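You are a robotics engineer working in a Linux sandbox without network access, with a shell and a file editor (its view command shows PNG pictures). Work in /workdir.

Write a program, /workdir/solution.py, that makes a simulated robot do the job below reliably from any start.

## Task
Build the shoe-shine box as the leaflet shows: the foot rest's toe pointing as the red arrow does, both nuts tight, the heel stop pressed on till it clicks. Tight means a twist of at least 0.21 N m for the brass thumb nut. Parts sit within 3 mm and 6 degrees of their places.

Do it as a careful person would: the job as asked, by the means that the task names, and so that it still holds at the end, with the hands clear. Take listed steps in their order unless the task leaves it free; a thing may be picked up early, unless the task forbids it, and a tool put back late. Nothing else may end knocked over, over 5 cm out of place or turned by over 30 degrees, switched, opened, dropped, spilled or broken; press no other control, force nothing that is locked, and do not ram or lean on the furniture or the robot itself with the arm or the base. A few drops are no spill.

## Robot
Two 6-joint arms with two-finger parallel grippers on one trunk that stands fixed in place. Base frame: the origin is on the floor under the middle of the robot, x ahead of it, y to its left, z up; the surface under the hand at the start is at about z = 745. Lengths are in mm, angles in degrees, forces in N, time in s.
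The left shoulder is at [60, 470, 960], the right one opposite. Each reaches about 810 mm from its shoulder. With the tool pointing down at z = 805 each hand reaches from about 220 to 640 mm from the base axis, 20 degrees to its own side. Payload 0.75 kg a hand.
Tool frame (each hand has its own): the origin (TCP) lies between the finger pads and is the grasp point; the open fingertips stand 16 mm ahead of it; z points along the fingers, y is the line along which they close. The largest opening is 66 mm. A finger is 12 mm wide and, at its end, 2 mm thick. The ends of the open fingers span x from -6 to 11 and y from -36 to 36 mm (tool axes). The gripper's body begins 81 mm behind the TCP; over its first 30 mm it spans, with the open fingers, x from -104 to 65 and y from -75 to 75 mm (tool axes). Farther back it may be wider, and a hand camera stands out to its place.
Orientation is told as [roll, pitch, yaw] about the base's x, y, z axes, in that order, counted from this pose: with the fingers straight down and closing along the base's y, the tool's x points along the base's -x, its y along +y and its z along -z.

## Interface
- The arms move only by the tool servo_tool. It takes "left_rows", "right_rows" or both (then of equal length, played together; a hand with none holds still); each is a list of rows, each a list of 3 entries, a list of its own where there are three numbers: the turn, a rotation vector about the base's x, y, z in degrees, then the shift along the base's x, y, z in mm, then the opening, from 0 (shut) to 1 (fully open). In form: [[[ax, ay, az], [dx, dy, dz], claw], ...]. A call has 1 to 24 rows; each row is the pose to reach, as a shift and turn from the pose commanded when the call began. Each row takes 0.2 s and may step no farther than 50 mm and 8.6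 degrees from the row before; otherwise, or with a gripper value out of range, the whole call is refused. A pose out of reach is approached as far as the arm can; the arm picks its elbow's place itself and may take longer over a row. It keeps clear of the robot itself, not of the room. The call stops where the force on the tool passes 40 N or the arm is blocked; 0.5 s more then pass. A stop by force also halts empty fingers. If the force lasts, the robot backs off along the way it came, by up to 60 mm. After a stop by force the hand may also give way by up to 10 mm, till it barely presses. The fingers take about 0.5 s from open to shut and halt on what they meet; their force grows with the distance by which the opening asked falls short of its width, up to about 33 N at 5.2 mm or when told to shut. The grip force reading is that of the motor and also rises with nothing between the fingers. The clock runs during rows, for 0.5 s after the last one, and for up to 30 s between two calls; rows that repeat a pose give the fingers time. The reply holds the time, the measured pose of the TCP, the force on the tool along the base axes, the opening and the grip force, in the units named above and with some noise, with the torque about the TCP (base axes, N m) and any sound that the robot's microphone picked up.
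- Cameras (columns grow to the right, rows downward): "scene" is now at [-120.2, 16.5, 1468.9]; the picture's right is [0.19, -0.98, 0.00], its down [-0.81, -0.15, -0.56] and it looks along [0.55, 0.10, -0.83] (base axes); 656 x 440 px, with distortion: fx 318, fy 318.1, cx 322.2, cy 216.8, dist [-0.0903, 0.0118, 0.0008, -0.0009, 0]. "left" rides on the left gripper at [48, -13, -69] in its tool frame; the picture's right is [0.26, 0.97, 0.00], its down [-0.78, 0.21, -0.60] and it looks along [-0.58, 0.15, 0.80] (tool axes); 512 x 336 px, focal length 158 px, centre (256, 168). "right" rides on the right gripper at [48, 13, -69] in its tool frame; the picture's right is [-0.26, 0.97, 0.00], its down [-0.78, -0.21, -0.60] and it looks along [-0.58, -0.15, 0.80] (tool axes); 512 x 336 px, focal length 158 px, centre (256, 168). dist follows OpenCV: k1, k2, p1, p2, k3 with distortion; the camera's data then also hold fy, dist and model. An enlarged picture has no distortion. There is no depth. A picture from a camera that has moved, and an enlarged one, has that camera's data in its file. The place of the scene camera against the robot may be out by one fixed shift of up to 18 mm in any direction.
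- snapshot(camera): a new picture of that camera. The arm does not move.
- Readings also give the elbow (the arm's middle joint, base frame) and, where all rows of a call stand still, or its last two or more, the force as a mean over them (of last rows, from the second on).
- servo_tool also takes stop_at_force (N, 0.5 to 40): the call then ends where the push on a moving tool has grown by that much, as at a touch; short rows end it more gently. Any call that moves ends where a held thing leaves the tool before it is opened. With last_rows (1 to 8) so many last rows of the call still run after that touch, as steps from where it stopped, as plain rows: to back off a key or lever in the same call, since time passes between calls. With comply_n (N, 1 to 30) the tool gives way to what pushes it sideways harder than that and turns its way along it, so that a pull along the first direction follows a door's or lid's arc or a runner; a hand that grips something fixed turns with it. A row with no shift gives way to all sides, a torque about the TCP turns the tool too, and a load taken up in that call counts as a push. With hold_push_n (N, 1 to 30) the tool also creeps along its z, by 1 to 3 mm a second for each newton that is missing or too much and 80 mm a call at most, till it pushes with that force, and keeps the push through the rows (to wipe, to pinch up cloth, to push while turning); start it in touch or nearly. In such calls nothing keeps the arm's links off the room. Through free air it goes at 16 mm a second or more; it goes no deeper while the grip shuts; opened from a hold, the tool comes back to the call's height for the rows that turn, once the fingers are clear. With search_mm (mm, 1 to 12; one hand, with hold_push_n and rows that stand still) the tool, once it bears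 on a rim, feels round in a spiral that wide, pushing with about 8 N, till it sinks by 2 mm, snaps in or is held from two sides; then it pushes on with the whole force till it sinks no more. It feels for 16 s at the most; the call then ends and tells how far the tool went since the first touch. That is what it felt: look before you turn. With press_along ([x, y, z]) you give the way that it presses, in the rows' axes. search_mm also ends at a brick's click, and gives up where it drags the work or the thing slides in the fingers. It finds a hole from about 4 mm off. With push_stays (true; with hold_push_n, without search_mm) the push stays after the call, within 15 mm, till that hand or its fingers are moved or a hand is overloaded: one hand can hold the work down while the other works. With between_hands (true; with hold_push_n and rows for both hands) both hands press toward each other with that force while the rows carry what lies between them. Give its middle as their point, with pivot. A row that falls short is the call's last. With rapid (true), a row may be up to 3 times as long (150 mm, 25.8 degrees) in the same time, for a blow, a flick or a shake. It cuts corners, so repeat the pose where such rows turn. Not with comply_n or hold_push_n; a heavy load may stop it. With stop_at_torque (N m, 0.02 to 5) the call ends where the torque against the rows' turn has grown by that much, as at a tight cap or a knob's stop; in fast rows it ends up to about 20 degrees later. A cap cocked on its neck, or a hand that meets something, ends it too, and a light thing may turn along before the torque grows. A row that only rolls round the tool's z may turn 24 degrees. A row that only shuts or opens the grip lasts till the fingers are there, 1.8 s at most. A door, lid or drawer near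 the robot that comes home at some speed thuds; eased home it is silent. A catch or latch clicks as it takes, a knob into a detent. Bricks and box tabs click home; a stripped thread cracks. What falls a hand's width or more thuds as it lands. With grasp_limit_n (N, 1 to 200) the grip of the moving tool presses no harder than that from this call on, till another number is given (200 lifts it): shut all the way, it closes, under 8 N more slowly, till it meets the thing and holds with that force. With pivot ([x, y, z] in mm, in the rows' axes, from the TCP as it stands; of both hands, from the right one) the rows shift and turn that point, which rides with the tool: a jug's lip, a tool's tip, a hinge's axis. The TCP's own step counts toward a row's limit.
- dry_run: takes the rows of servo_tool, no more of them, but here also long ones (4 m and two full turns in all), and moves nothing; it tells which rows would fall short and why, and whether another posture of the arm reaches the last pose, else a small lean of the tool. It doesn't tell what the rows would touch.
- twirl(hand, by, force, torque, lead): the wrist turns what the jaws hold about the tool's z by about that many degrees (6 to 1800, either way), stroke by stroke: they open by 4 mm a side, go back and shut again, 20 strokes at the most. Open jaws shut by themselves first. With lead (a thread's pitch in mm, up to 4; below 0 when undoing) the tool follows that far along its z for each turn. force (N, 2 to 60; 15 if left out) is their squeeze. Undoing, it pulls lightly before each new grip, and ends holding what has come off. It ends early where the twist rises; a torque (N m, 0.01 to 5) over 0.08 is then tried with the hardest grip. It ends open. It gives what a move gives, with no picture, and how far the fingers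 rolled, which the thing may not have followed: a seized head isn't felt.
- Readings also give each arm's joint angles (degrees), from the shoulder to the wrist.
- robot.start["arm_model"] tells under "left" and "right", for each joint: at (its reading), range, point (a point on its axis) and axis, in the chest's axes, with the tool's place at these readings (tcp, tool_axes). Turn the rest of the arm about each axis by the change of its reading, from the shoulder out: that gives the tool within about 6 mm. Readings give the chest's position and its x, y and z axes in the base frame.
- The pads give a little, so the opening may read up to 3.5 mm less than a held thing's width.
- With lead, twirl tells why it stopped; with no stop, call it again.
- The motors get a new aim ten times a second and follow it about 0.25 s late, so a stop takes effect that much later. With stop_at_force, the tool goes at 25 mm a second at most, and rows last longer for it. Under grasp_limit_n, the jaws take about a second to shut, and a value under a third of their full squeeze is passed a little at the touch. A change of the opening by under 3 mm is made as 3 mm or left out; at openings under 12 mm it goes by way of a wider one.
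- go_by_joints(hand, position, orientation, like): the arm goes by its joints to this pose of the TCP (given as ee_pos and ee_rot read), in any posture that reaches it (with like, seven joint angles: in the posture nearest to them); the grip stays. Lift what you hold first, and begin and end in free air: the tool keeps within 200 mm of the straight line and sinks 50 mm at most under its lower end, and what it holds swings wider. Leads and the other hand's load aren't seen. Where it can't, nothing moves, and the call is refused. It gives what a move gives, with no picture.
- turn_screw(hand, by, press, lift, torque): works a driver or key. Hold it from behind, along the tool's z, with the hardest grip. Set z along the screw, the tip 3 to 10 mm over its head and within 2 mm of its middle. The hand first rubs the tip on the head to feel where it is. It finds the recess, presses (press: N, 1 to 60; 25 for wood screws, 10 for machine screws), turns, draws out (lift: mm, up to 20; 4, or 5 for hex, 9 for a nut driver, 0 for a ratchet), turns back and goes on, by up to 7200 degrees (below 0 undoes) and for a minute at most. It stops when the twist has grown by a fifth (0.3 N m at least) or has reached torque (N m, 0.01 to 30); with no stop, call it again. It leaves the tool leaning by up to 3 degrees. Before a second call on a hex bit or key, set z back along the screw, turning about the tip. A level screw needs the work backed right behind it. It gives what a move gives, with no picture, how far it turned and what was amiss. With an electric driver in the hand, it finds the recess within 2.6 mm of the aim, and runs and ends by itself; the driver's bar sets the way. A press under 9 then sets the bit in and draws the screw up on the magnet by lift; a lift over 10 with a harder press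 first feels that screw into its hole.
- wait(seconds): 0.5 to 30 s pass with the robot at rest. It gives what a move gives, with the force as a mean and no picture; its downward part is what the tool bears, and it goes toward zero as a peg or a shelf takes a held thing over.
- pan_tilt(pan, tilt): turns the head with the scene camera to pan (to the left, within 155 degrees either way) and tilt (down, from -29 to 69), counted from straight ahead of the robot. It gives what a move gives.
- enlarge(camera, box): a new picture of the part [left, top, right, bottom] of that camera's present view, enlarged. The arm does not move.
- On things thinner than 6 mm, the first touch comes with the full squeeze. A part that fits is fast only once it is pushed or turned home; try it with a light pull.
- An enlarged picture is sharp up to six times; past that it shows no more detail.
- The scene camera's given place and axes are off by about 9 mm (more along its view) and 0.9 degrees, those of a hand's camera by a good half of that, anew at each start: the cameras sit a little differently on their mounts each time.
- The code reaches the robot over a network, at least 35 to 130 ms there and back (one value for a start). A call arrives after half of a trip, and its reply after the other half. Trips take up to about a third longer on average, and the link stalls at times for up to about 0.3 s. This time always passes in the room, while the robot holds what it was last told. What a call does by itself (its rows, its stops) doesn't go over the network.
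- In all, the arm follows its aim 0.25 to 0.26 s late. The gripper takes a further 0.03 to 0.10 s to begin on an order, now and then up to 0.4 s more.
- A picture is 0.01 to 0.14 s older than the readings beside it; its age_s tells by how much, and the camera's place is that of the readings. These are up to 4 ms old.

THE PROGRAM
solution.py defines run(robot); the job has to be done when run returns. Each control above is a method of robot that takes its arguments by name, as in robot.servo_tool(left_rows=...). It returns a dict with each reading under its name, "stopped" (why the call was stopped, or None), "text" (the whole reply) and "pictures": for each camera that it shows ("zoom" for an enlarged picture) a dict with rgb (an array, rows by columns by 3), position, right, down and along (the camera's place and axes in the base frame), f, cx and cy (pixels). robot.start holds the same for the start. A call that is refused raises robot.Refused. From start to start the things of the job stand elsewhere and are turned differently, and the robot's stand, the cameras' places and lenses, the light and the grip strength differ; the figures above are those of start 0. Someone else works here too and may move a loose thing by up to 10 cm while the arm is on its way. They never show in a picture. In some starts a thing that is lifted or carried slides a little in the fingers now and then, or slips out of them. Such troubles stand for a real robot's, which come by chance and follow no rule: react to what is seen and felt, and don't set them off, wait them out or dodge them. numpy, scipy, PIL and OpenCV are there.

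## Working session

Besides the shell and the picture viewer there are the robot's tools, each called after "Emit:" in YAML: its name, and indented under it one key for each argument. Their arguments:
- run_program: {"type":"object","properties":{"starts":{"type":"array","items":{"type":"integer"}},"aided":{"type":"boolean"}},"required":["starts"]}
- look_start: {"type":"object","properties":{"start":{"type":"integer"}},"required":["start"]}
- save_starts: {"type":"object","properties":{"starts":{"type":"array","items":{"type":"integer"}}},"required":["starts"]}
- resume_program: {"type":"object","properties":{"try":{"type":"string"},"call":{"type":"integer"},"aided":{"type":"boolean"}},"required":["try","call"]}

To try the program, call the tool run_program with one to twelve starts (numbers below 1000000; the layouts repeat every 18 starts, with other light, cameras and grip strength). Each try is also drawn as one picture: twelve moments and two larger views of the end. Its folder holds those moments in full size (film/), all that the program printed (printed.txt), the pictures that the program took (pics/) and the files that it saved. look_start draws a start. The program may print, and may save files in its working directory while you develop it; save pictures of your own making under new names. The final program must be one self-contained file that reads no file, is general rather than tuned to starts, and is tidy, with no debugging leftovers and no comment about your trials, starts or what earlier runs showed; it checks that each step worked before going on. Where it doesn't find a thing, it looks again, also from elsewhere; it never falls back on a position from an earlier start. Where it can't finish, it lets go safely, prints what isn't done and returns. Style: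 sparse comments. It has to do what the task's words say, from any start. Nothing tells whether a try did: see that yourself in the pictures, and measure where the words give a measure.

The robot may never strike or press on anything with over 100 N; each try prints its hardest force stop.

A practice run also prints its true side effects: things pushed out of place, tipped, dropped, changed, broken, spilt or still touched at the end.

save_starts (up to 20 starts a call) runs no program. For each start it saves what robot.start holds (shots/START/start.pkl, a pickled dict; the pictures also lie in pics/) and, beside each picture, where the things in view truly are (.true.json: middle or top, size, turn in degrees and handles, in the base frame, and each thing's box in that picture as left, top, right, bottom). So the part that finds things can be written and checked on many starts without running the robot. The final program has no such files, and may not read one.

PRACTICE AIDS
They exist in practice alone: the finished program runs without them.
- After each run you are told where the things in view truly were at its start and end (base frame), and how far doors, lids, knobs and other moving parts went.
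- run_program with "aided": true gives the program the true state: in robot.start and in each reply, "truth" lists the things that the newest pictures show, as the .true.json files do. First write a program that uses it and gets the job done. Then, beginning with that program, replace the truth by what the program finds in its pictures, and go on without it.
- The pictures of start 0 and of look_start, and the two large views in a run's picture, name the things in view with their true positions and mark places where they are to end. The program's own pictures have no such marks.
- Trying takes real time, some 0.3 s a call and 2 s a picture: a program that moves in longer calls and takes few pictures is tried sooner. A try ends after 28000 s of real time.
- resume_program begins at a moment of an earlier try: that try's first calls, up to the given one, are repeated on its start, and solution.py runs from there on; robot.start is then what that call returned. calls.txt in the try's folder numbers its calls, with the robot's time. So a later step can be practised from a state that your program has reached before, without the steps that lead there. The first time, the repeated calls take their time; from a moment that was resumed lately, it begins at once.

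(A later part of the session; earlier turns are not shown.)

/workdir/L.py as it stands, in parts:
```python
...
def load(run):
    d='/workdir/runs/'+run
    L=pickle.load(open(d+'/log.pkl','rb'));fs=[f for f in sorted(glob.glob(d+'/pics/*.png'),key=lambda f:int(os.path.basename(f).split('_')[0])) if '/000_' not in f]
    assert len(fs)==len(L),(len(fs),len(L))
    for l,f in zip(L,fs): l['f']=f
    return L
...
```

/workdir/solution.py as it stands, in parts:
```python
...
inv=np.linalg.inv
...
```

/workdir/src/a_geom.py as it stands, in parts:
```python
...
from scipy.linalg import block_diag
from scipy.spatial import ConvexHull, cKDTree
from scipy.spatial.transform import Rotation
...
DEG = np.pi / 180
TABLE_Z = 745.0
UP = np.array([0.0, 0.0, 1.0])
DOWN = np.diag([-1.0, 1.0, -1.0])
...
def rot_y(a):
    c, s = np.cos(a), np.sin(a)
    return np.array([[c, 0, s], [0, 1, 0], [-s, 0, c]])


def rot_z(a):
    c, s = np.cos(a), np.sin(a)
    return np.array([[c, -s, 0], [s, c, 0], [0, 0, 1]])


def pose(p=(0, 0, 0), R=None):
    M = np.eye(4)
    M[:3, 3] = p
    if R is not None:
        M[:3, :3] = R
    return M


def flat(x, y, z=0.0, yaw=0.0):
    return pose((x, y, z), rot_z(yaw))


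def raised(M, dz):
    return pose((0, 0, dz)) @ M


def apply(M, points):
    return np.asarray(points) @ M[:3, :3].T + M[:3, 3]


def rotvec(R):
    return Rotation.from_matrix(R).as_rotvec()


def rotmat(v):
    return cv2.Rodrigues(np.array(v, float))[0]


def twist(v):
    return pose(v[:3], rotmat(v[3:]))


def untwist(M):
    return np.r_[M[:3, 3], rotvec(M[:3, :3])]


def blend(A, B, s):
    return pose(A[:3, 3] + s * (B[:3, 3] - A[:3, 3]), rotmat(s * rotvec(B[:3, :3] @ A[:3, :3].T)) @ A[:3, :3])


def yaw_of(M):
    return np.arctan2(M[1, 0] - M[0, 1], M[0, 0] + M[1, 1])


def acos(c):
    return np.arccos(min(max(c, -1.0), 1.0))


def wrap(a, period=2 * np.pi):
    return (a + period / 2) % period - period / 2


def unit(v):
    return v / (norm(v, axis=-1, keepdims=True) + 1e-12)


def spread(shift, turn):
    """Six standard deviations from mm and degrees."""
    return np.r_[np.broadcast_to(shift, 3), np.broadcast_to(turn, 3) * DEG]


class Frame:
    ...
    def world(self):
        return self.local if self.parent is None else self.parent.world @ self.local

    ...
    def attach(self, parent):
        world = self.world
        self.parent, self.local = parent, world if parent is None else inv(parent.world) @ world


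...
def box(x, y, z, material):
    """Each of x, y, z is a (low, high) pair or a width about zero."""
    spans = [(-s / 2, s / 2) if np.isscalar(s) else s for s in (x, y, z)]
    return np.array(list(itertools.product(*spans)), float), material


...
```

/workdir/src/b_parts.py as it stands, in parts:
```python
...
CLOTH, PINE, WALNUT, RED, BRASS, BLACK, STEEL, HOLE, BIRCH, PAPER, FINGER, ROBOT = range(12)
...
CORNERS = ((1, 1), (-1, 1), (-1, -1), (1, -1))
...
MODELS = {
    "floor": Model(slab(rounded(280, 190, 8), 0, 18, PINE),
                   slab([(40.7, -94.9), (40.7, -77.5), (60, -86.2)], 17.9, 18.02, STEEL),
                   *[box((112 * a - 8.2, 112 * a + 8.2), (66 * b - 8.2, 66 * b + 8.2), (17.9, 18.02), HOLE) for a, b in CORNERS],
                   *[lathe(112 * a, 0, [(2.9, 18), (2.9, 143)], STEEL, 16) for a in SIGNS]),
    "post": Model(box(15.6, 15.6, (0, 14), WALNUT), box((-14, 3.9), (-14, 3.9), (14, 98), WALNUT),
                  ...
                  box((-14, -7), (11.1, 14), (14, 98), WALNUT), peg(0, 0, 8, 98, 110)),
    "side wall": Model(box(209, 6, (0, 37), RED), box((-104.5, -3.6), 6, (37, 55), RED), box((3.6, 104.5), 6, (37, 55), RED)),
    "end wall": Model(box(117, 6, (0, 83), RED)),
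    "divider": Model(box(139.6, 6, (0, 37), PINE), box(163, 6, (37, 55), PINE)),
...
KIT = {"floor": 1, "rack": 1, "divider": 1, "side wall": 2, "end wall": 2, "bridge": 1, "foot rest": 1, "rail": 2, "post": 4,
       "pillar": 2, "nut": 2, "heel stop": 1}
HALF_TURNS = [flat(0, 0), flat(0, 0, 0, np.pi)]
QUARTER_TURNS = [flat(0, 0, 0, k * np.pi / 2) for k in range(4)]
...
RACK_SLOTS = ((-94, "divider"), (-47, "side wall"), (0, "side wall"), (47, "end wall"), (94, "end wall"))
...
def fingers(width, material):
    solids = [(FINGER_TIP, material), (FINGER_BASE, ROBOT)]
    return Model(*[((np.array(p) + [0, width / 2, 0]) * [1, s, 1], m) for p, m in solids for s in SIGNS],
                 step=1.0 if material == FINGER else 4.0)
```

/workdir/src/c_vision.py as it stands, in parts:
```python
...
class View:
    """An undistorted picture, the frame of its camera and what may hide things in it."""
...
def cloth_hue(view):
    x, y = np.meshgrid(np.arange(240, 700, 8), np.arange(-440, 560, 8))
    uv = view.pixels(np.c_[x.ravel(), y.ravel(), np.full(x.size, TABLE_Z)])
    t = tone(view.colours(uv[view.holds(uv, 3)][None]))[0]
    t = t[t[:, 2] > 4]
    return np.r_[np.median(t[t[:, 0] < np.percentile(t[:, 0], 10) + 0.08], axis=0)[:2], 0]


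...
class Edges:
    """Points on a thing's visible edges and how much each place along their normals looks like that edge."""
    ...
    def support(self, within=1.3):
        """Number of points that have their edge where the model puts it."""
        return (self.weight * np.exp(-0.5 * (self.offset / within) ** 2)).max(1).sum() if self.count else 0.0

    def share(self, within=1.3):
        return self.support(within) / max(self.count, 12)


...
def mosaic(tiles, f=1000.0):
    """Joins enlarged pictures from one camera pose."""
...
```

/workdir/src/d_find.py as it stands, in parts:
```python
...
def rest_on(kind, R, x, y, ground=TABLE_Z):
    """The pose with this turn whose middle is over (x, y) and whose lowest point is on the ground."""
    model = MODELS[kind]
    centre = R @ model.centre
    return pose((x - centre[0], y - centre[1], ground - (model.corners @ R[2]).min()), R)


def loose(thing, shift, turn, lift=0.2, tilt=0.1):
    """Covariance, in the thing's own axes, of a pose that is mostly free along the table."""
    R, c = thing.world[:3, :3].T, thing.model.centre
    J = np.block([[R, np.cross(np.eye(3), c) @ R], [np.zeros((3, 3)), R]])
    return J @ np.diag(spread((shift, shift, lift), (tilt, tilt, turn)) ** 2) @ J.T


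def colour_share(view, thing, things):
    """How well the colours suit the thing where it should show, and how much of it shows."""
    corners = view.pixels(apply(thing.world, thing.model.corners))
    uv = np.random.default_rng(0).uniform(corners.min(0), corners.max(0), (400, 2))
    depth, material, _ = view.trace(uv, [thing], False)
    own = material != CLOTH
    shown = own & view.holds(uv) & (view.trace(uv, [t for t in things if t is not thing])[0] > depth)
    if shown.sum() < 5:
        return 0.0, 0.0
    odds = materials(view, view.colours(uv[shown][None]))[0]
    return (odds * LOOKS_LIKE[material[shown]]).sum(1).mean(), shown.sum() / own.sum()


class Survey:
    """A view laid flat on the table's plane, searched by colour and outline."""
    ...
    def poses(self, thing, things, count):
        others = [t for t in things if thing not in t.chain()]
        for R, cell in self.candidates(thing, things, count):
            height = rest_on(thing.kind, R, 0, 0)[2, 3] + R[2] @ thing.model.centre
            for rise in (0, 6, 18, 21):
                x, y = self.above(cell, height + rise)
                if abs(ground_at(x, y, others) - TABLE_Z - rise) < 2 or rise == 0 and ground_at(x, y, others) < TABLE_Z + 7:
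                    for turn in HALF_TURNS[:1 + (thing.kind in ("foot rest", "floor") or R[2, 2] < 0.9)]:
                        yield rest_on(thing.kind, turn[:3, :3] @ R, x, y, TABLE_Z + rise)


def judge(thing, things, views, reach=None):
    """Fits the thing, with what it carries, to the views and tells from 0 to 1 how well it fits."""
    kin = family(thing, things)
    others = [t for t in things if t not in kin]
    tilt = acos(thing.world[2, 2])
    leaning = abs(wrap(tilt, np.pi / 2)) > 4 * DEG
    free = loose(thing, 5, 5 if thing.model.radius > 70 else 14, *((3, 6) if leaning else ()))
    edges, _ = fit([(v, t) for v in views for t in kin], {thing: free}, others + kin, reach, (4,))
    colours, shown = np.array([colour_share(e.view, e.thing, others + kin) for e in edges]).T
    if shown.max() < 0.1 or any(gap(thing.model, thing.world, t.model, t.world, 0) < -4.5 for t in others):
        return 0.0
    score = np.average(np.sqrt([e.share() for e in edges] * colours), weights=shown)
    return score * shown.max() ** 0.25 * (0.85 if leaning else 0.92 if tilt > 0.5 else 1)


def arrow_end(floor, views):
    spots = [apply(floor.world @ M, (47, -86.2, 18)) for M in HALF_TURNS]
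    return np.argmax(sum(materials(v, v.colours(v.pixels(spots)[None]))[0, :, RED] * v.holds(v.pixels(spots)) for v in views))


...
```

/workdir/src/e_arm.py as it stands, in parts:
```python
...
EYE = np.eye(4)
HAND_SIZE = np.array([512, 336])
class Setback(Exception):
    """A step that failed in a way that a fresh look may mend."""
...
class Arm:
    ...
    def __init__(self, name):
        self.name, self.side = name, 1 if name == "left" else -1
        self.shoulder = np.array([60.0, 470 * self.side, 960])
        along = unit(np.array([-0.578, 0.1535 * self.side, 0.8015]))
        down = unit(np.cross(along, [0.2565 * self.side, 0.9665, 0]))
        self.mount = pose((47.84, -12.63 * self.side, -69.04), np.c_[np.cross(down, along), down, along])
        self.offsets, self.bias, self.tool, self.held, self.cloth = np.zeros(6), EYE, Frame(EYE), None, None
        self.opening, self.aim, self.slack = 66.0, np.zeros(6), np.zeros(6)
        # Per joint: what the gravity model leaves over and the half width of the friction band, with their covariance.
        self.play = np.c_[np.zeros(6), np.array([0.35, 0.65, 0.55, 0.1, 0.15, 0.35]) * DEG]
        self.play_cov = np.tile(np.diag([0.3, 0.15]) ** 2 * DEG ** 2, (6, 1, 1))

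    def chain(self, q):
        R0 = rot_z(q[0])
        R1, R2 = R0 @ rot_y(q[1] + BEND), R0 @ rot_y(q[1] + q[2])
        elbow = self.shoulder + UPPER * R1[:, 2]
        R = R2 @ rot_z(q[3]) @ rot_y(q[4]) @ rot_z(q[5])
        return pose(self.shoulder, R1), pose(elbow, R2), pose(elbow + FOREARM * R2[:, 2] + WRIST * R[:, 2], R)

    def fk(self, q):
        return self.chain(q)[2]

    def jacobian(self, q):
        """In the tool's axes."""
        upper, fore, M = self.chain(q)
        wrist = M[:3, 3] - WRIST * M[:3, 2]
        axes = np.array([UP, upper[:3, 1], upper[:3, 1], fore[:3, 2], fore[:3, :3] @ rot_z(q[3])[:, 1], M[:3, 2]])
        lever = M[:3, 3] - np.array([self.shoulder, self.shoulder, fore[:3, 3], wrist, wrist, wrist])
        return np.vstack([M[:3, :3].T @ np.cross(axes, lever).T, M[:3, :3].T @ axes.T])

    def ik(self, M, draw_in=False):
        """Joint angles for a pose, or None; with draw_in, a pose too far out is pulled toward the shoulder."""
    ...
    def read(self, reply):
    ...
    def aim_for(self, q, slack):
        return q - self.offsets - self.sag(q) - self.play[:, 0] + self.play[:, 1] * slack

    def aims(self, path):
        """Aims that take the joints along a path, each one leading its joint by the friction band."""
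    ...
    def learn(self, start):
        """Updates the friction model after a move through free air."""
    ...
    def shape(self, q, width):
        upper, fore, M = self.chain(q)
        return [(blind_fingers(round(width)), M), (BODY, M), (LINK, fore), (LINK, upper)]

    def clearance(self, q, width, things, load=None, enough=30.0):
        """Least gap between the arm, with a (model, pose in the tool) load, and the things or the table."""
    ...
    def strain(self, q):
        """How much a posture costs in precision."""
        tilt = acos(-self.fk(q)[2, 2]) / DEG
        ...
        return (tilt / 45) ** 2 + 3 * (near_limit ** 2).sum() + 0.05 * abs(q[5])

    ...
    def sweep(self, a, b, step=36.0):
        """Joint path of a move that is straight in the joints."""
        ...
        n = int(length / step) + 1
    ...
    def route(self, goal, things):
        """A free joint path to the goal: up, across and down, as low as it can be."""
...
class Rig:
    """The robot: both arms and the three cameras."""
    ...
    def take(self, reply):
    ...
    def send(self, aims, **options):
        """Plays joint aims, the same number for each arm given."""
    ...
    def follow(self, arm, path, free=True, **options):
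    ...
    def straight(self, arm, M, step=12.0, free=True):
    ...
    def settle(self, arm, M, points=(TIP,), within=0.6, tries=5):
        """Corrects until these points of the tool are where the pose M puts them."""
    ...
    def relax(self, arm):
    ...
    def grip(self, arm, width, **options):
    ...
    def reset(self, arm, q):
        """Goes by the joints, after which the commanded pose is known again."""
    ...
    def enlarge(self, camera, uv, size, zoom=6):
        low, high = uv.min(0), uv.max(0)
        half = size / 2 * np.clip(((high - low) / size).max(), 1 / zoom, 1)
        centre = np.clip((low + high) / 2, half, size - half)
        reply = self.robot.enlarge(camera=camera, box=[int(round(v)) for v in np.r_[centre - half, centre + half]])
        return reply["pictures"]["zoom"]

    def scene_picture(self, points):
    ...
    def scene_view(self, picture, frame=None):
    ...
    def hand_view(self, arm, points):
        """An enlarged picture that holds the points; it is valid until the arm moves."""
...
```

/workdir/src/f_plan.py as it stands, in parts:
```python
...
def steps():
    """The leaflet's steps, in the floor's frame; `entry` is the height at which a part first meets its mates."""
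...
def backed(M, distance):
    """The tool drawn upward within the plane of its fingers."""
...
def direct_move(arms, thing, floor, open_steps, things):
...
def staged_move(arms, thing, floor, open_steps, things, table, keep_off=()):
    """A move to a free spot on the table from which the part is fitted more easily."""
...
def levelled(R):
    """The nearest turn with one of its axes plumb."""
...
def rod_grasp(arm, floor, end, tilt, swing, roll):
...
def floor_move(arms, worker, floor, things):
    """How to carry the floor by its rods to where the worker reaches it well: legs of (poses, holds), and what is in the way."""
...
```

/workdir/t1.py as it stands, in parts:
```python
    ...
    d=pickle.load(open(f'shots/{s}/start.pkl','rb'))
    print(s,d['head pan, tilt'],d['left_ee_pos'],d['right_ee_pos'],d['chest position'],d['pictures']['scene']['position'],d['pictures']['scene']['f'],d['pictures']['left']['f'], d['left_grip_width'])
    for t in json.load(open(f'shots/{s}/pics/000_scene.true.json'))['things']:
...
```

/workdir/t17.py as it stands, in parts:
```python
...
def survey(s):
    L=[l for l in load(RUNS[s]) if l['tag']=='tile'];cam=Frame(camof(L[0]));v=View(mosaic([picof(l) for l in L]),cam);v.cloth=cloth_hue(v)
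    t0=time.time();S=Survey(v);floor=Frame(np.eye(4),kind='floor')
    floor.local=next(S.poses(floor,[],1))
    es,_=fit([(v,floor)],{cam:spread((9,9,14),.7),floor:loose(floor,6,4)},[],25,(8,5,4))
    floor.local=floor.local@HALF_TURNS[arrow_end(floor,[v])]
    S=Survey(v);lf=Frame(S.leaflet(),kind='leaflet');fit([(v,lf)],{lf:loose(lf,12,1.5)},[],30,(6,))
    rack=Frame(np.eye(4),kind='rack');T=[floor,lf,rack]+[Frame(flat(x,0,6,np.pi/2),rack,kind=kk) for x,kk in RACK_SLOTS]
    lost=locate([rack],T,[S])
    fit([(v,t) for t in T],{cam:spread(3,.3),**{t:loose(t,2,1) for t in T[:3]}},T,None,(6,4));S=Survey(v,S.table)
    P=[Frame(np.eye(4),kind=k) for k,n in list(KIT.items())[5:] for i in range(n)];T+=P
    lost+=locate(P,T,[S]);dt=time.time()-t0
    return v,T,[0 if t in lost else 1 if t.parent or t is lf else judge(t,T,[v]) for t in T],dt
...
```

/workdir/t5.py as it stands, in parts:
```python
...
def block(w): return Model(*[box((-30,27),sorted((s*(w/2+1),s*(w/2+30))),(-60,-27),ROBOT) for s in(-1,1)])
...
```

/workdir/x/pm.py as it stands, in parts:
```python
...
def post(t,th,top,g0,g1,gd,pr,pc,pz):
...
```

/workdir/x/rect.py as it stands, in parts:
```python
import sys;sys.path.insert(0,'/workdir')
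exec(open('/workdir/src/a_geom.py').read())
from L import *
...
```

```bash
cd /workdir; cat > src/g_sight.py <<'E'


# ---------------------------------------------------------------- knowing where things are

OFFSET_SPREAD = np.array([0.9, 0.5, 0.7, 2.3, 1.6, 2.2]) * DEG
TOOL_SPREAD = spread(1.5, 0.4)


def around(point, radius, height=0.0):
    return np.asarray(point) + np.array([(a * radius, b * radius, z) for a, b in CORNERS for z in (0, height)])


def outline(thing, margin=0.0):
    return apply(thing.world, box(*zip(thing.model.low - margin, thing.model.high + margin), 0)[0])


def shift_between(A, B, model):
    return norm(apply(A, model.body) - apply(B, model.body), axis=1).max()


class Bench(Rig):
    """The robot with its knowledge of the table."""

    def __init__(self, robot):
        super().__init__(robot)
        self.floor, self.leaflet, self.rack = (Frame(EYE, kind=k) for k in ("floor", "leaflet", "rack"))
        self.things, self.lost, self.table = [], [], None

    def present(self):
        return [t for t in self.things if not set(t.chain()) & set(self.lost)]

    def obstacles(self, arm):
        other = self.other(arm)
        return [t for t in self.present() if t is not arm.held] + [Frame(M, model=m) for m, M in other.shape(other.q, other.width)]

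    def travel(self, arm, M):
        goal = arm.ik(M, True)
        self.follow(arm, None if goal is None else arm.route(goal, self.obstacles(arm)))
        arm.bias = EYE
        arm.read(self.reply)

    def park(self, arm):
        M = pose((200, 700 * arm.side, 1060), rot_z(59 * DEG * arm.side) @ DOWN)
        if norm(arm.tool.world[:3, 3] - M[:3, 3]) > 60:
            self.travel(arm, M)

    def sweep_both(self, x, y, z, yaw):
        goals = [arm.ik(pose((x, y * arm.side, z), rot_z(yaw * DEG * arm.side) @ DOWN)) for arm in self.arms]
        n = max(len(arm.sweep(arm.q, q)) for arm, q in zip(self.arms, goals))
        starts = [arm.reading for arm in self.arms]
        self.send({arm: arm.aims(np.linspace(arm.q, q, n + 1)[1:]) for arm, q in zip(self.arms, goals)})
        for arm, start in zip(self.arms, starts):
            arm.learn(start)

    @staticmethod
    def overlook(arm, point, distance, pitch, swing=0, roll=0):
        """A tool pose whose camera sees the point from this far, `pitch` degrees off the plumb."""
        R = rot_z(np.arctan2(*(point - arm.shoulder)[1::-1]) + swing * DEG) @ rot_y(-pitch * DEG) @ DOWN @ rot_z(roll * DEG) @ rot_y(17 * DEG)
        return pose(point - R @ (arm.mount[:3, 3] + distance * rot_y(-17 * DEG)[:, 2]), R)

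    def viewpoints(self, arm, point, distance, lowest):
        """Free poses above `lowest` that show the point, the steepest first."""
        obstacles = self.obstacles(arm)
        for pitch, farther in itertools.product(range(10, 75, 10), (1, 1.25)):
            M = self.overlook(arm, point, distance * farther, pitch)
            q = arm.ik(M)
            if q is not None and M[2, 3] > lowest and q[2] > 22 * DEG and arm.clearance(q, 66, obstacles) > 25:
                yield M

    def calibrate_mounts(self):
        """Places each hand camera against its own fingers."""
        self.sweep_both(280, 520, 1020, -20)
        cameras, pairs = {arm: Frame(arm.mount) for arm in self.arms}, {arm: [] for arm in self.arms}
        for opening in (26, 46, 66):
            for arm in self.arms:
                arm.opening = opening
            self.send({arm: [arm.aim] * 3 for arm in self.arms})
            for arm in self.arms:
                picture = self.enlarge(arm.name, np.array([[96, 90], [416, 300]]), HAND_SIZE)
                pairs[arm].append((View(picture, cameras[arm]), Frame(EYE, model=fingers(arm.width, FINGER))))
        for arm, camera in cameras.items():
            fit(pairs[arm], {camera: spread(3.5, 0.6)}, reach=50, rounds=(14,))
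            fit(pairs[arm], {camera: spread(2, 0.3)}, reach=14)
            arm.mount = camera.local

    def table_view(self):
        boxes = [box(x, y, (TABLE_Z, 830), 0)[0] for x in ((230, 540), (500, 860)) for y in ((-600, -170), (-200, 250), (220, 680))]
        return self.scene_view(mosaic([self.scene_picture(b) for b in boxes]))

    def first_survey(self):
        self.sweep_both(200, 700, 1060, 59)
        self.robot.pan_tilt(pan=0, tilt=48)
        self.lens = self.robot.snapshot(camera="scene")["pictures"]["scene"]
        axes = Rotation.from_matrix(np.c_[self.lens["right"], self.lens["down"], self.lens["along"]]).as_matrix()
        self.head.local = pose(self.lens["position"], axes)
        view, floor, leaflet, rack = self.table_view(), self.floor, self.leaflet, self.rack
        view.cloth = self.cloth = cloth_hue(view)
        floor.local = next(Survey(view).poses(floor, [], 1), None)
        if floor.local is None:
            raise Setback("the floor of the box is not in sight")
        fit([(view, floor)], {self.head: spread((9, 9, 14), 0.7), floor: loose(floor, 6, 4)}, [], 25, (8, 5, 4))
        floor.local = floor.local @ HALF_TURNS[arrow_end(floor, [view])]
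        survey = Survey(view)
        leaflet.local = survey.leaflet()
        fit([(view, leaflet)], {leaflet: loose(leaflet, 12, 1.5)}, [], 30, (6,))
        self.things = [floor, leaflet, rack] + [Frame(flat(x, 0, 6, np.pi / 2), rack, kind=kind) for x, kind in RACK_SLOTS]
        self.lost = locate([rack], self.things, [survey])
        known = self.present()
        fit([(view, t) for t in known], {self.head: spread(3, 0.3), **{t: loose(t, 2, 1) for t in known if not t.parent}}, known)
        parts = [Frame(EYE, kind=kind) for kind, count in KIT.items() for _ in range(count)]
        self.things += parts
        self.table = survey.table
        self.lost = locate(self.lost + parts, self.things, [Survey(view, self.table)])

    def floor_sightings(self, arm):
        """Views of the floor from unlike postures, each with the joint readings."""
        centre, sightings = apply(self.floor.world, (0, 0, 18)), []
        for swing, roll, pitch in ((0, 0, 35), (-25, 60, 50), (25, 130, 25), (0, 0, 60), (25, -60, 45), (-25, -130, 30)):
            for more, distance in itertools.product((0, 8, -8, 16, 24), (340, 300, 400)):
                M = self.overlook(arm, centre, distance, pitch + more, swing, roll)
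                q = arm.ik(M)
                if q is not None and arm.strain(q) < 2.5 and M[2, 3] > 950 and arm.clearance(q, 66, self.obstacles(arm), None, 60) > 55:
                    self.follow(arm, arm.sweep(arm.q, q))
                    view = self.hand_view(arm, around(centre, 180))
                    view.frame.parent = view.blockers[0].parent = Frame(arm.tool.world)
                    sightings.append((arm, arm.reading, view))
                    break
        self.follow(arm, arm.sweep(arm.q, arm.ik(pose((200, 700 * arm.side, 1060), rot_z(59 * DEG * arm.side) @ DOWN))))
        arm.cloth = np.median([cloth_hue(view) for _, _, view in sightings], axis=0)
        return sightings

    def calibrate_joints(self):
        """Finds the joint offsets with which both arms see the floor in one place, and moves the survey there."""
        floor, things = self.floor, self.present()
        sightings = [s for arm in self.arms for s in self.floor_sightings(arm)]
        for doubt, reach in ((1, 45), (0.3, 16), (0.1, None)):
            seen = []
            for arm, reading, view in sightings:
                tool, J = view.frame.parent, arm.jacobian(reading) * OFFSET_SPREAD
                tool.local, view.cloth = arm.fk(reading + arm.offsets), arm.cloth
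                cov = doubt ** 2 * (J @ J.T + np.diag(spread(6, 0.5) ** 2)) + np.diag(TOOL_SPREAD ** 2)
                if fit([(view, floor)], {tool: cov}, things, reach, (8, 5))[0][0].share() > 0.4:
                    seen.append((arm, reading, tool.local))
            if min(sum(s[0] is arm for s in seen) for arm in self.arms) < 2:
                raise Setback("the hand cameras don't find the floor of the box")

            def misses(x):
                offsets = {arm: x[6 * k:6 * k + 6] * OFFSET_SPREAD for k, arm in enumerate(self.arms)}
                G = floor.world @ flat(10 * x[12], 10 * x[13], 0, x[14] * DEG) @ inv(floor.world)
                r = [untwist(inv(arm.fk(reading + offsets[arm])) @ G @ M) / spread(0.9, 0.25) for arm, reading, M in seen]
                return np.concatenate([x] + [v / (1 + v @ v / 25) ** 0.25 for v in r]), offsets, G

            _, offsets, G = misses(least_squares(lambda x: misses(x)[0], np.zeros(15)).x)
            for frame in [self.head] + [t for t in self.things if not t.parent]:
                frame.local = G @ frame.local
            self.table = (self.table @ G[:2, :2].T + G[:2, 3]).astype(np.float32)
            for arm in self.arms:
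                arm.offsets = offsets[arm]
                arm.read(self.reply)

    def prepare(self):
        for arm in self.arms:
            self.reset(arm, arm.q)
        self.calibrate_mounts()
        self.first_survey()
        self.calibrate_joints()

    def sight(self, arm, views, subjects, free, reach=None):
        """Fits the free frames and the arm's tool to the subjects in the views; returns how well each subject fits."""
        things = self.present()
        subjects = [t for t in things if set(subjects) & set(t.chain())]
        arm.tool.local = arm.fk(arm.q)
        free = {arm.tool: TOOL_SPREAD, **free, **{v.frame: spread(0.7, 0.06) for v in views if v.frame.parent is None}}
        edges, _ = fit([(v, t) for v in views for t in subjects], free, things, reach)
        arm.bias = inv(arm.fk(arm.q)) @ arm.tool.local
        return {t: sum(e.support() for e in edges if e.thing is t) / max(sum(e.count for e in edges if e.thing is t), 12) for t in subjects}

    def turn_post(self, post, view):
        """Gives the post the quarter turn at which its grooves are seen."""
        start, trials = post.local, []
        for turn in QUARTER_TURNS:
            post.local = start @ turn
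            edges = Edges(view, post, self.present(), 4, 3000)
            trials.append((edges.support(2) - 0.4 * edges.count, post.local))
        post.local = max(trials, key=lambda t: t[0])[1]

    def inspect(self, arm, thing):
        """Refits a resting thing from the hand camera; tells whether it is still about where it was."""
        base, before = thing.parent or thing, thing.world
        view = self.hand_view(arm, outline(thing, 14))
        distance = norm(view.frame.world[:3, 3] - apply(before, thing.model.centre))
        score = judge(base, self.present(), [view], int(min(9 * view.f / distance, 45)))
        if thing.kind == "post":
            self.turn_post(thing, view)
            score = judge(thing, self.present(), [view], 10)
        if score < 0.5:
            view = self.hand_view(arm, around(before[:3, 3], 130 + base.model.radius, 60))
            self.lost = self.lost + locate([base], self.present(), [Survey(view, self.table)])
            return False
        free = {base: loose(base, 3, 3, *leeway(base))}
        if thing is not base:
            free[thing] = spread((6, 0.4, 0.1), (1.5, 0.1, 0.4))
        self.sight(arm, [view], [base], free)
        return shift_between(before, thing.world, thing.model) < 9
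E
python3 - <<'E'
p='/workdir/src/a_geom.py';s=open(p).read()
s=s.replace("from scipy.spatial import ConvexHull","from scipy.optimize import least_squares\nfrom scipy.spatial import ConvexHull");open(p,'w').write(s)
p='/workdir/src/b_parts.py';s=open(p).read()
i=s.index('KIT = {');j=s.index('HALF_TURNS')
s=s[:i]+'KIT = {"bridge": 1, "foot rest": 1, "rail": 2, "post": 4, "pillar": 2, "nut": 2, "heel stop": 1}\n'+s[j:];open(p,'w').write(s)
p='/workdir/src/d_find.py';s=open(p).read()
s=s.replace('''def colour_share(''','''def leeway(thing):
    """How far a resting thing may be off in height and tilt: a leaning one more."""
    return (3, 6) if abs(wrap(acos(thing.world[2, 2]), np.pi / 2)) > 4 * DEG else (0.2, 0.1)


def colour_share(''')
s=s.replace('''    leaning = abs(wrap(tilt, np.pi / 2)) > 4 * DEG
    free = loose(thing, 5, 5 if thing.model.radius > 70 else 14, *((3, 6) if leaning else ()))
''','''    leaning = leeway(thing)[0] > 1
    free = loose(thing, 5, 5 if thing.model.radius > 70 else 14, *leeway(thing))
''')
open(p,'w').write(s)
E
sed -i 's/list(KIT.items())\[5:\]/KIT.items()/' t17.py
cat > src/h_work.py <<'E'


# ---------------------------------------------------------------- handling

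IN_HAND = spread((1.5, 0.5, 1.5), (1, 2, 1))


def about(thing, point, sigmas):
    """Covariance, in a held thing's axes, of a doubt that is given in the tool's axes at a point of the tool."""
    M = inv(thing.local)
    R, c = M[:3, :3], apply(M, point)
    J = np.block([[R, np.cross(np.eye(3), c) @ R], [np.zeros((3, 3)), R]])
    return J @ np.diag(sigmas ** 2) @ J.T


class Shop(Bench):

    def look_pose(self, arm, G):
        """A pose over a grasp from which the camera sees past the fingers."""
        obstacles = self.obstacles(arm)
        for more, ease in itertools.product((0, 20, 45, 80), (0, 0.25, 0.5)):
            R = rotmat(ease * unit(np.cross(G[:3, 2], -UP)) * acos(-G[2, 2])) @ G[:3, :3]
            M = pose(apply(G, PAD) - R @ (24, 0, 62) + more * UP, R)
            q = arm.ik(M, True)
            if q is not None and arm.clearance(q, arm.opening, obstacles, None, 13) > 12:
                return M
        return raised(G, 110)

    def approach(self, arm, thing, grasp):
        """Brings the open fingers round the thing; False if a close look shows that it lies otherwise."""
        arm.opening = min(grasp.width + SPARE, 66)
        self.travel(arm, self.look_pose(arm, thing.world @ grasp.pose))
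        return self.inspect(arm, thing)

    def pick(self, arm, thing, grasp):
        G = thing.world @ grasp.pose
        above = [arm.ik(backed(G, d) @ inv(arm.bias), True) for d in (45, 30, 16)]
        if any(q is None for q in above):
            raise Setback("the %s is out of reach" % thing.kind)
        self.follow(arm, arm.sweep(arm.q, above[0], 20) + above[1:])
        self.settle(arm, backed(G, 16), within=1.5, tries=2)
        self.straight(arm, G, 6)
        self.settle(arm, G, within=1.0, tries=2)
        self.grip(arm, 0)
        if not grasp.width - 5 < arm.width < grasp.width + 4:
            raise Setback("the fingers missed the %s" % thing.kind)
        self.relax(arm)
        self.hold(arm, thing, grasp)
        height = {"end wall": 30, "side wall": 30, "divider": 30}.get(thing.kind, 20)
        self.follow(arm, [arm.ik(raised(arm.fk(arm.q), h), True) for h in np.r_[1, 4:height:6, height]], False)
        self.check_hold(arm)

    def hold(self, arm, thing, grasp):
        """The fingers square and centre what they take."""
        thing.attach(arm.tool)
        arm.held, arm.held_width = thing, arm.width
        if grasp.fine:
            miss = untwist(pose(-PAD) @ thing.local @ grasp.pose @ pose(PAD)) * [1, 0, 1, 0, 1, 0]
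            thing.local = pose(PAD) @ twist(miss) @ pose(-PAD) @ inv(grasp.pose)

    def check_hold(self, arm):
        thing = arm.held
        if arm.width < arm.held_width - 3.5 - 0.25 * (arm.held_width - 3.5):
            raise Setback("the %s slipped out" % thing.kind)
        view, before = self.hand_view(arm, outline(thing, 8)), thing.local
        for scale, reach in ((1, 12), (3, 36), (6, 60)):
            thing.local = before
            edges, _ = fit([(view, thing)], {thing: about(thing, PAD, IN_HAND * [scale, 1, scale, 1, scale, 1])}, self.present(), reach)
            if edges[0].share() > 0.5:
                return
        thing.local = before

    def let_go(self, arm, parent=None):
        thing = arm.held
        self.relax(arm)
        thing.attach(parent)
        arm.held = None
        self.grip(arm, arm.held_width + SPARE)
        M = arm.fk(arm.q)
        self.follow(arm, [q for q in (arm.ik(backed(M, d), True) for d in (1, 8, 18, 30, 45)) if q is not None])

    def put(self, arm, M):
        """Sets the held thing down at this pose."""
        thing = arm.held
        self.travel(arm, raised(M, 14) @ inv(thing.local))
        self.check_hold(arm)
        self.straight(arm, raised(M, 5) @ inv(thing.local), 6)
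        self.straight(arm, raised(M, -5) @ inv(thing.local), 2.5, False)
        self.let_go(arm)
        thing.local = rest_on(thing.kind, levelled(thing.world[:3, :3]), *apply(thing.world, thing.model.centre)[:2])

    def work_views(self, arm, thing, M):
        """Close pictures of where a part meets its mates."""
        model = thing.model
        k = np.argmax((model.high - model.low)[:2])
        ends = [EYE[k, :3] * x for x in (0.85 * model.low[k], 0.85 * model.high[k])] if model.high[k] > 55 else [np.zeros(3)]
        spots = [apply(M, end) for end in ends]
        views = [self.hand_view(arm, np.vstack([around(p, 40, -10), around(p, 20, 40)])) for p in spots]
        if len(ends) == 1:
            views.append(self.hand_view(arm, np.vstack([outline(thing, 5), around(spots[0], 110, -10)])))
        else:
            views.append(self.hand_view(arm, outline(thing, 20)))
        picture = self.scene_picture(np.vstack([around(p, 45, 50) for p in spots]))
        return views + [self.scene_view(picture, Frame(self.head.world))]

    def align(self, arm, goal, reach=14):
        """Looks at the held part and the box together; returns the tool's pose that brings the part to its goal there."""
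        thing, floor = arm.held, self.floor
        views = self.work_views(arm, thing, floor.world @ goal)
        shares = self.sight(arm, views, [thing, floor], {thing: about(thing, PAD, IN_HAND), floor: loose(floor, 2, 0.7, 0.05, 0.02)}, reach)
        return floor.world @ goal @ inv(thing.local)

    def insert(self, arm, step, M):
        thing, floor = arm.held, self.floor
        hover = pose(step.aside) @ raised(M, step.entry + HOVER)
        self.travel(arm, floor.world @ hover @ inv(thing.local))
        self.check_hold(arm)
        foot = thing.model.body[thing.model.body[:, 2] < 1]
        for height in (5, 3, 3, 3):
            goal = raised(M, step.entry + height)
            H = self.align(arm, goal)
            points = apply(thing.local, foot)
            if norm((apply(H, points) - apply(arm.tool.world, points))[:, :2], axis=1).max() < 0.5 and height < 5:
                break
            self.straight(arm, H, 5)
            self.settle(arm, H, points, 0.45, 4)
        self.checkpoint()
        self.straight(arm, floor.world @ raised(M, step.entry - 6) @ inv(thing.local), 1.5, False)
        depth = (inv(floor.world @ M) @ thing.world)[2, 3] - step.entry
        if depth > -2:
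            self.align(arm, raised(M, step.entry))
            raise Setback("stuck")
        self.straight(arm, floor.world @ raised(M, -6) @ inv(thing.local), 4, False)
        self.let_go(arm, floor)
        self.verify(arm, thing, M)

    def checkpoint(self):
        pass

    def verify(self, arm, thing, M):
        floor = self.floor
        views = self.work_views(arm, thing, floor.world @ M)
        shares = self.sight(arm, views, [floor], {thing: spread(1.5, 2), floor: loose(floor, 2, 0.7, 0.05, 0.02)}, 14)

    def carry(self, poses, holds):
        """Both hands lift the floor by its rods and take it through the poses."""
        floor = self.floor
        for arm, hold in zip(self.arms, holds):
            arm.opening = 26
            self.travel(arm, self.look_pose(arm, rod_grasp(arm, floor.world, *hold)))
            view = self.hand_view(arm, around(apply(floor.world, (90 * hold[0], 0, 18)), 90, 110))
            self.sight(arm, [view], [floor], {floor: loose(floor, 2, 0.7, 0.05, 0.02)}, 16)
            G = rod_grasp(arm, floor.world, *hold)
            self.follow(arm, arm.line(arm.tool.world, backed(G, 35)) + arm.line(backed(G, 35), G, 8))
            self.settle(arm, G, within=1.0, tries=3)
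        for arm in self.arms:
            arm.opening = 0
        self.send({arm: [arm.aim] * 3 for arm in self.arms})
        if not all(1.5 < arm.width < 9 for arm in self.arms):
            raise Setback("the fingers missed a rod")
        poses = [floor.world] + poses[1:]
        way = [raised(poses[0], h) for h in (1, 5, 10, 15)]
        for A, B in zip(poses, poses[1:]):
            n = int(shift_between(A, B, floor.model) / 14) + 1
            way += [raised(blend(A, B, (k + 1) / n), 15) for k in range(n)]
        way += [raised(poses[-1], h) for h in (15, 11, 8, 5, 2, -1)]
        paths = [[arm.ik(rod_grasp(arm, M, *hold) @ inv(arm.bias), True) for M in way] for arm, hold in zip(self.arms, holds)]
        self.send({arm: arm.aims(path[:4]) for arm, path in zip(self.arms, paths)})
        self.send({arm: arm.aims(path[4:]) for arm, path in zip(self.arms, paths)})
        floor.local = poses[-1]
        for arm in self.arms:
            arm.opening = 26
        self.send({arm: [arm.aim_for(arm.q, 0)] * 3 for arm in self.arms})
        self.send({arm: arm.aims([arm.ik(backed(arm.fk(arm.q), d), True) for d in (1, 10, 25, 40, 55)]) for arm in self.arms})
        for arm, hold in zip(self.arms, holds):
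            view = self.hand_view(arm, around(apply(floor.world, (60 * hold[0], 0, 18)), 110, 110))
            self.sight(arm, [view], [floor], {floor: loose(floor, 5, 2, 0.05, 0.02)}, 25)

    def bring_floor(self, worker):
        legs, in_way = floor_move(self.arms, worker, self.floor, self.present())
        for poses, holds in legs:
            self.carry(poses, holds)
        self.park(self.other(worker))

    def place_one(self, arm, open_steps):
        floor, kind = self.floor, open_steps[0].kind
        for _ in range(8):
            things = self.present()
            parts = [t for t in things if t.kind == kind and t.parent is not floor]
            options = [(m, t) for t in parts for m in [direct_move([arm], t, floor.world, open_steps, things)] if m]
            move, thing = min(options, key=lambda o: o[0].cost, default=(None, parts[0]))
            staged = None
            if move is None or move.cost > 1.5:
                staged = staged_move([arm], thing, floor.world, open_steps, things, self.table)
            if staged and (move is None or staged.cost + 0.3 < move.cost):
                if self.approach(arm, thing, staged.grasp):
                    self.pick(arm, thing, staged.grasp)
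                    self.put(arm, staged.target)
            elif self.approach(arm, thing, move.grasp):
                self.pick(arm, thing, move.grasp)
                self.insert(arm, *move.target)
                return move.target[0]
        raise Setback("no way")

    def build(self):
        if not self.things:
            self.prepare()
            self.checkpoint()
        for k, group in enumerate(steps()):
            arm = self.arms[k > 3]
            for_now = [s for s in group if not any(t.parent is self.floor and t.kind == s.kind and norm(t.local[:3, 3] - s.poses[0][:3, 3]) < 20 for t in self.things)]
            if k in (0, 4) and for_now and self.site is not arm:
                self.bring_floor(arm)
                self.site = arm
                self.checkpoint()
            while for_now:
                step = self.place_one(arm, for_now)
                for_now = [s for s in for_now if s is not step]
                self.checkpoint()

    site = None


def run(robot):
    Shop(robot).build()
E
cat > x/tail.py <<'E'


# ======== DEV TAIL
import os, pickle, time, traceback, sys
np.set_printoptions(precision=2, suppress=True, linewidth=200)
_U6 = np.array([1, 1, 1, DEG, DEG, DEG])
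_S = {'n': 0, 'img': 0, 'depth': 0, 'shop': None, 'quiet': 0, 't': 0}
def log(*a):
    with open('log.txt', 'a') as f: print('%4d' % _S['n'], ' ' * _S['depth'], *a, file=f)
def p6(M): return '[%s]' % ' '.join('%.1f' % v for v in untwist(M) / _U6)
def pf(M): return '(%.1f %.1f %.1f y%.1f t%.1f)' % (*M[:3, 3], yaw_of(M) / DEG, acos(abs(M[2, 2])) / DEG)
class _Robot:
    def __init__(s, r): s.r, s.start, s.Refused = r, r.start, r.Refused
    def __getattr__(s, k):
        f = getattr(s.r, k)
        def g(*a, **kw):
            _S['n'] += 1
            rep = f(*a, **kw)
            with open('replies.txt', 'a') as o: print(_S['n'], k, {x: y for x, y in kw.items() if 'rows' not in x}, rep.get('text'), file=o)
            if rep.get('stopped'): log('STOPPED', k, rep['stopped'])
            for line in (rep.get('text') or '').split('\n'):
                if any(w in line.lower() for w in ('sound', 'heard', 'click', 'thud')): log('SOUND', line[:150])
            _S['t'] = rep.get('time', _S['t'])
            return rep
        return g
def _draw(v, es):
    o = (255 * (np.clip(v.rgb[:, :, ::-1], 0, 255) / 255) ** .7).astype('u1').copy()
    for e in es:
        if e.view is v and e.count:
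            for u, k in zip(e.uv, (e.weight * np.exp(-.5 * (e.offset / 1.3) ** 2)).max(1)):
                cv2.circle(o, tuple(np.round(u * 16).astype(int)), 6, (0, 255, 0) if k > .3 else (0, 0, 255), -1, cv2.LINE_8, 4)
    return o
_fit = fit
def fit(pairs, free, things=(), reach=None, rounds=(6, 4)):
    before = {f: f.local for f in free}
    es, cov = _fit(pairs, free, things, reach, rounds)
    if not _S['quiet']:
        _S['img'] += 1; os.makedirs('ov', exist_ok=True)
        views = list(dict.fromkeys(v for v, _ in pairs))
        for k, v in enumerate(views): cv2.imwrite('ov/%03d_%d.jpg' % (_S['img'], k), _draw(v, es), [1, 88])
        sh = {}
        for e in es: sh.setdefault(e.thing, []).append(e)
        log('fit#%d' % _S['img'], ' '.join('%s:%.2f/%d' % ((t.kind or 'x')[:4], sum(e.support() for e in x) / max(sum(e.count for e in x), 1), sum(e.count for e in x)) for t, x in list(sh.items()) if sum(e.count for e in x) > 30),
            '|', ' '.join('%s%s' % ((f.kind or 'T')[:4], p6(inv(before[f]) @ f.local)) for f in list(free)[:3]))
    return es, cov
def _hush(f):
    def g(*a, **k):
        _S['quiet'] += 1
        try: return f(*a, **k)
        finally: _S['quiet'] -= 1
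    return g
locate = _hush(locate)
def _short(x):
    if isinstance(x, Arm): return x.name[0].upper()
    if isinstance(x, Frame): return '%s%s' % (x.kind, pf(x.world))
    if isinstance(x, Grasp): return 'g' + pf(x.pose)
    if isinstance(x, Step): return x.kind
    if isinstance(x, np.ndarray) and x.shape == (4, 4): return pf(x)
    if isinstance(x, (bool, np.bool_, str, int, type(None))): return str(x)
    if isinstance(x, float): return '%.2f' % x
    return '.'
def _wrap(cls, name):
    f = getattr(cls, name)
    def g(self, *a, **k):
        log(name, *map(_short, a), 't%.0f c%.0f' % (_S['t'], time.process_time())); _S['depth'] += 1
        try:
            r = f(self, *a, **k)
            if isinstance(r, (bool, np.bool_, float)): log('->', _short(r))
            return r
        finally: _S['depth'] -= 1
    setattr(cls, name, g)
for _n in 'calibrate_mounts first_survey calibrate_joints inspect approach pick put insert verify carry bring_floor let_go seat tighten press_heel recover search resurvey stage rake'.split():
    if hasattr(Shop, _n): _wrap(Shop, _n)
_straight = Rig.straight
def _straight2(self, arm, M, *a, **k):
    _straight(self, arm, M, *a, **k)
    W = arm.tool.world; P = np.eye(4) if arm.held is None else arm.held.local
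    log('  mv', 'miss', (W @ P)[:3, 3] - (M @ P)[:3, 3], rotvec(W[:3, :3] @ M[:3, :3].T) / DEG, 'F', arm.force, 'w', arm.width)
Rig.straight = _straight2
_align = Shop.align
def _align2(self, arm, goal, *a, **k):
    r = _align(self, arm, goal, *a, **k); log('  off', p6(inv(goal) @ inv(self.floor.world) @ arm.held.world)); return r
Shop.align = _align2
_verify = Shop.verify
def _verify2(self, arm, thing, M, *a):
    r = _verify(self, arm, thing, M, *a); log('  PLACED', thing.kind, p6(inv(self.floor.world @ M) @ thing.world)); return r
Shop.verify = _verify2
class _P(pickle.Pickler):
    def persistent_id(s, o):
        if isinstance(o, Model): return ('m', [k for k, m in MODELS.items() if m is o][0])
        if isinstance(o, _Robot): return ('r', 0)
        if isinstance(o, type) and globals().get(o.__name__) is o and o.__name__ in ('Frame', 'Arm', 'Shop', 'Grasp', 'Step', 'Move'): return ('c', o.__name__)
    def reducer_override(s, o):
        if type(o) in (Frame, Arm, Shop): return object.__new__, (type(o),), o.__dict__
        if type(o) in (Grasp, Step, Move): return type(o), tuple(o)
        return NotImplemented
def load_state(path, robot=None):
    u = pickle.Unpickler(open(path, 'rb'))
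    class U(pickle.Unpickler):
        def persistent_load(s, i): return MODELS[i[1]] if i[0] == 'm' else robot if i[0] == 'r' else globals()[i[1]]
    return U(open(path, 'rb')).load()
def _checkpoint(self, extra=None):
    os.makedirs('ck', exist_ok=True); rep = self.reply; self.reply = {k: v for k, v in rep.items() if k != 'pictures'}
    _P(open('ck/%d.pkl' % _S['n'], 'wb')).dump((self, _S['n'], extra or _S.get('extra'))); self.reply = rep; log('CK')
Shop.checkpoint = _checkpoint
def run(robot):
    r = _Robot(robot); _S['t'] = 0
    try:
        if RESUME:
            shop, _S['n'], extra = load_state(RESUME, r)
            if 'left_ee_pos' in robot.start: shop.take(robot.start)
            _S['shop'] = shop
            if 'experiment' in globals(): return experiment(shop, extra)
        else: shop = _S['shop'] = Shop(r)
        shop.build()
    except Exception as e:
        log(traceback.format_exc()); print('EXC', repr(e))
    log('END t%.0f c%.0f' % (_S['t'], time.process_time()))
E
cat > mk.sh <<'E'
#!/bin/bash
# mk.sh [checkpoint [experiment file]]
cd /workdir; { cat src/*.py; if [ -n "$1" ]; then echo "RESUME='/workdir/$1'"; else echo RESUME=None; fi; cat x/tail.py; [ -n "$2" ] && cat $2; } > solution.py; python3 -c "import solution"
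E
chmod +x mk.sh; sed -i 's/self.opening, self.aim, self.slack = 66.0, np.zeros(6), np.zeros(6)/self.opening, self.held_width, self.aim, self.slack = 66.0, 0.0, np.zeros(6), np.zeros(6)/' src/e_arm.py; ./mk.sh
```

```text
(no output)
```

Emit:
run_program:
  starts: [0]

```text
start 0: the program ran to its end; ended at 304 s after 233 calls; force stops 0; side effects: none; picture: runs/011_start0/film.png
truly, at the start (base frame, mm): shine box floor middle [450.0, 6.0, 817.0], turned 5.0 degrees; grooved corner post middle [634.0, 198.0, 800.0], turned -123.0 degrees; grooved corner post middle [731.0, 453.0, 800.0], turned -158.0 degrees; grooved corner post middle [424.0, 205.0, 800.0], turned -22.0 degrees; grooved corner post middle [529.0, 477.0, 806.0], turned 8.0 degrees; notched side wall middle [451.0, 390.0, 778.0], turned -90.0 degrees; tall end wall middle [545.0, 390.0, 792.0], turned -90.0 degrees; notched side wall middle [498.0, 390.0, 778.0], turned -90.0 degrees; tall end wall middle [592.0, 390.0, 792.0], turned -90.0 degrees; eared divider middle [404.0, 390.0, 778.0], turned -90.0 degrees; cross rail middle [637.0, -339.0, 752.0], turned 96.0 degrees; turned pillar middle [390.0, -298.0, 767.0], turned -83.0 degrees; cross rail middle [513.0, -398.0, 752.0], turned -87.0 degrees; turned pillar middle [475.0, -336.0, 767.0], turned 180.0 degrees; long bridge bar middle [463.0, -159.0, 757.0], turned -3.0 degrees; sole-shaped foot rest middle [708.0, -248.0, 756.0], turned -175.0 degrees
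truly, at the end (base frame, mm): shine box floor middle [291.0, 112.0, 817.0], turned 91.0 degrees; grooved corner post middle [226.0, -1.0, 807.0], turned -179.0 degrees; grooved corner post middle [362.0, 223.0, 821.0], turned 0.0 degrees; grooved corner post middle [387.0, 265.0, 800.0], turned -102.0 degrees; grooved corner post middle [358.0, 1.0, 807.0], turned -89.0 degrees; notched side wall middle [451.0, 390.0, 778.0], turned -90.0 degrees; tall end wall middle [545.0, 390.0, 792.0], turned -90.0 degrees; notched side wall middle [498.0, 390.0, 778.0], turned -90.0 degrees; tall end wall middle [592.0, 390.0, 792.0], turned -90.0 degrees; eared divider middle [404.0, 390.0, 778.0], turned -90.0 degrees; cross rail middle [637.0, -339.0, 752.0], turned 96.0 degrees; turned pillar middle [390.0, -298.0, 767.0], turned -83.0 degrees; cross rail middle [513.0, -398.0, 752.0], turned -87.0 degrees; turned pillar middle [475.0, -336.0, 767.0], turned 180.0 degrees; long bridge bar middle [463.0, -159.0, 757.0], turned -3.0 degrees; sole-shaped foot rest middle [708.0, -248.0, 756.0], turned -175.0 degrees
EXC AttributeError("'NoneType' object has no attribute 'grasp'")
```

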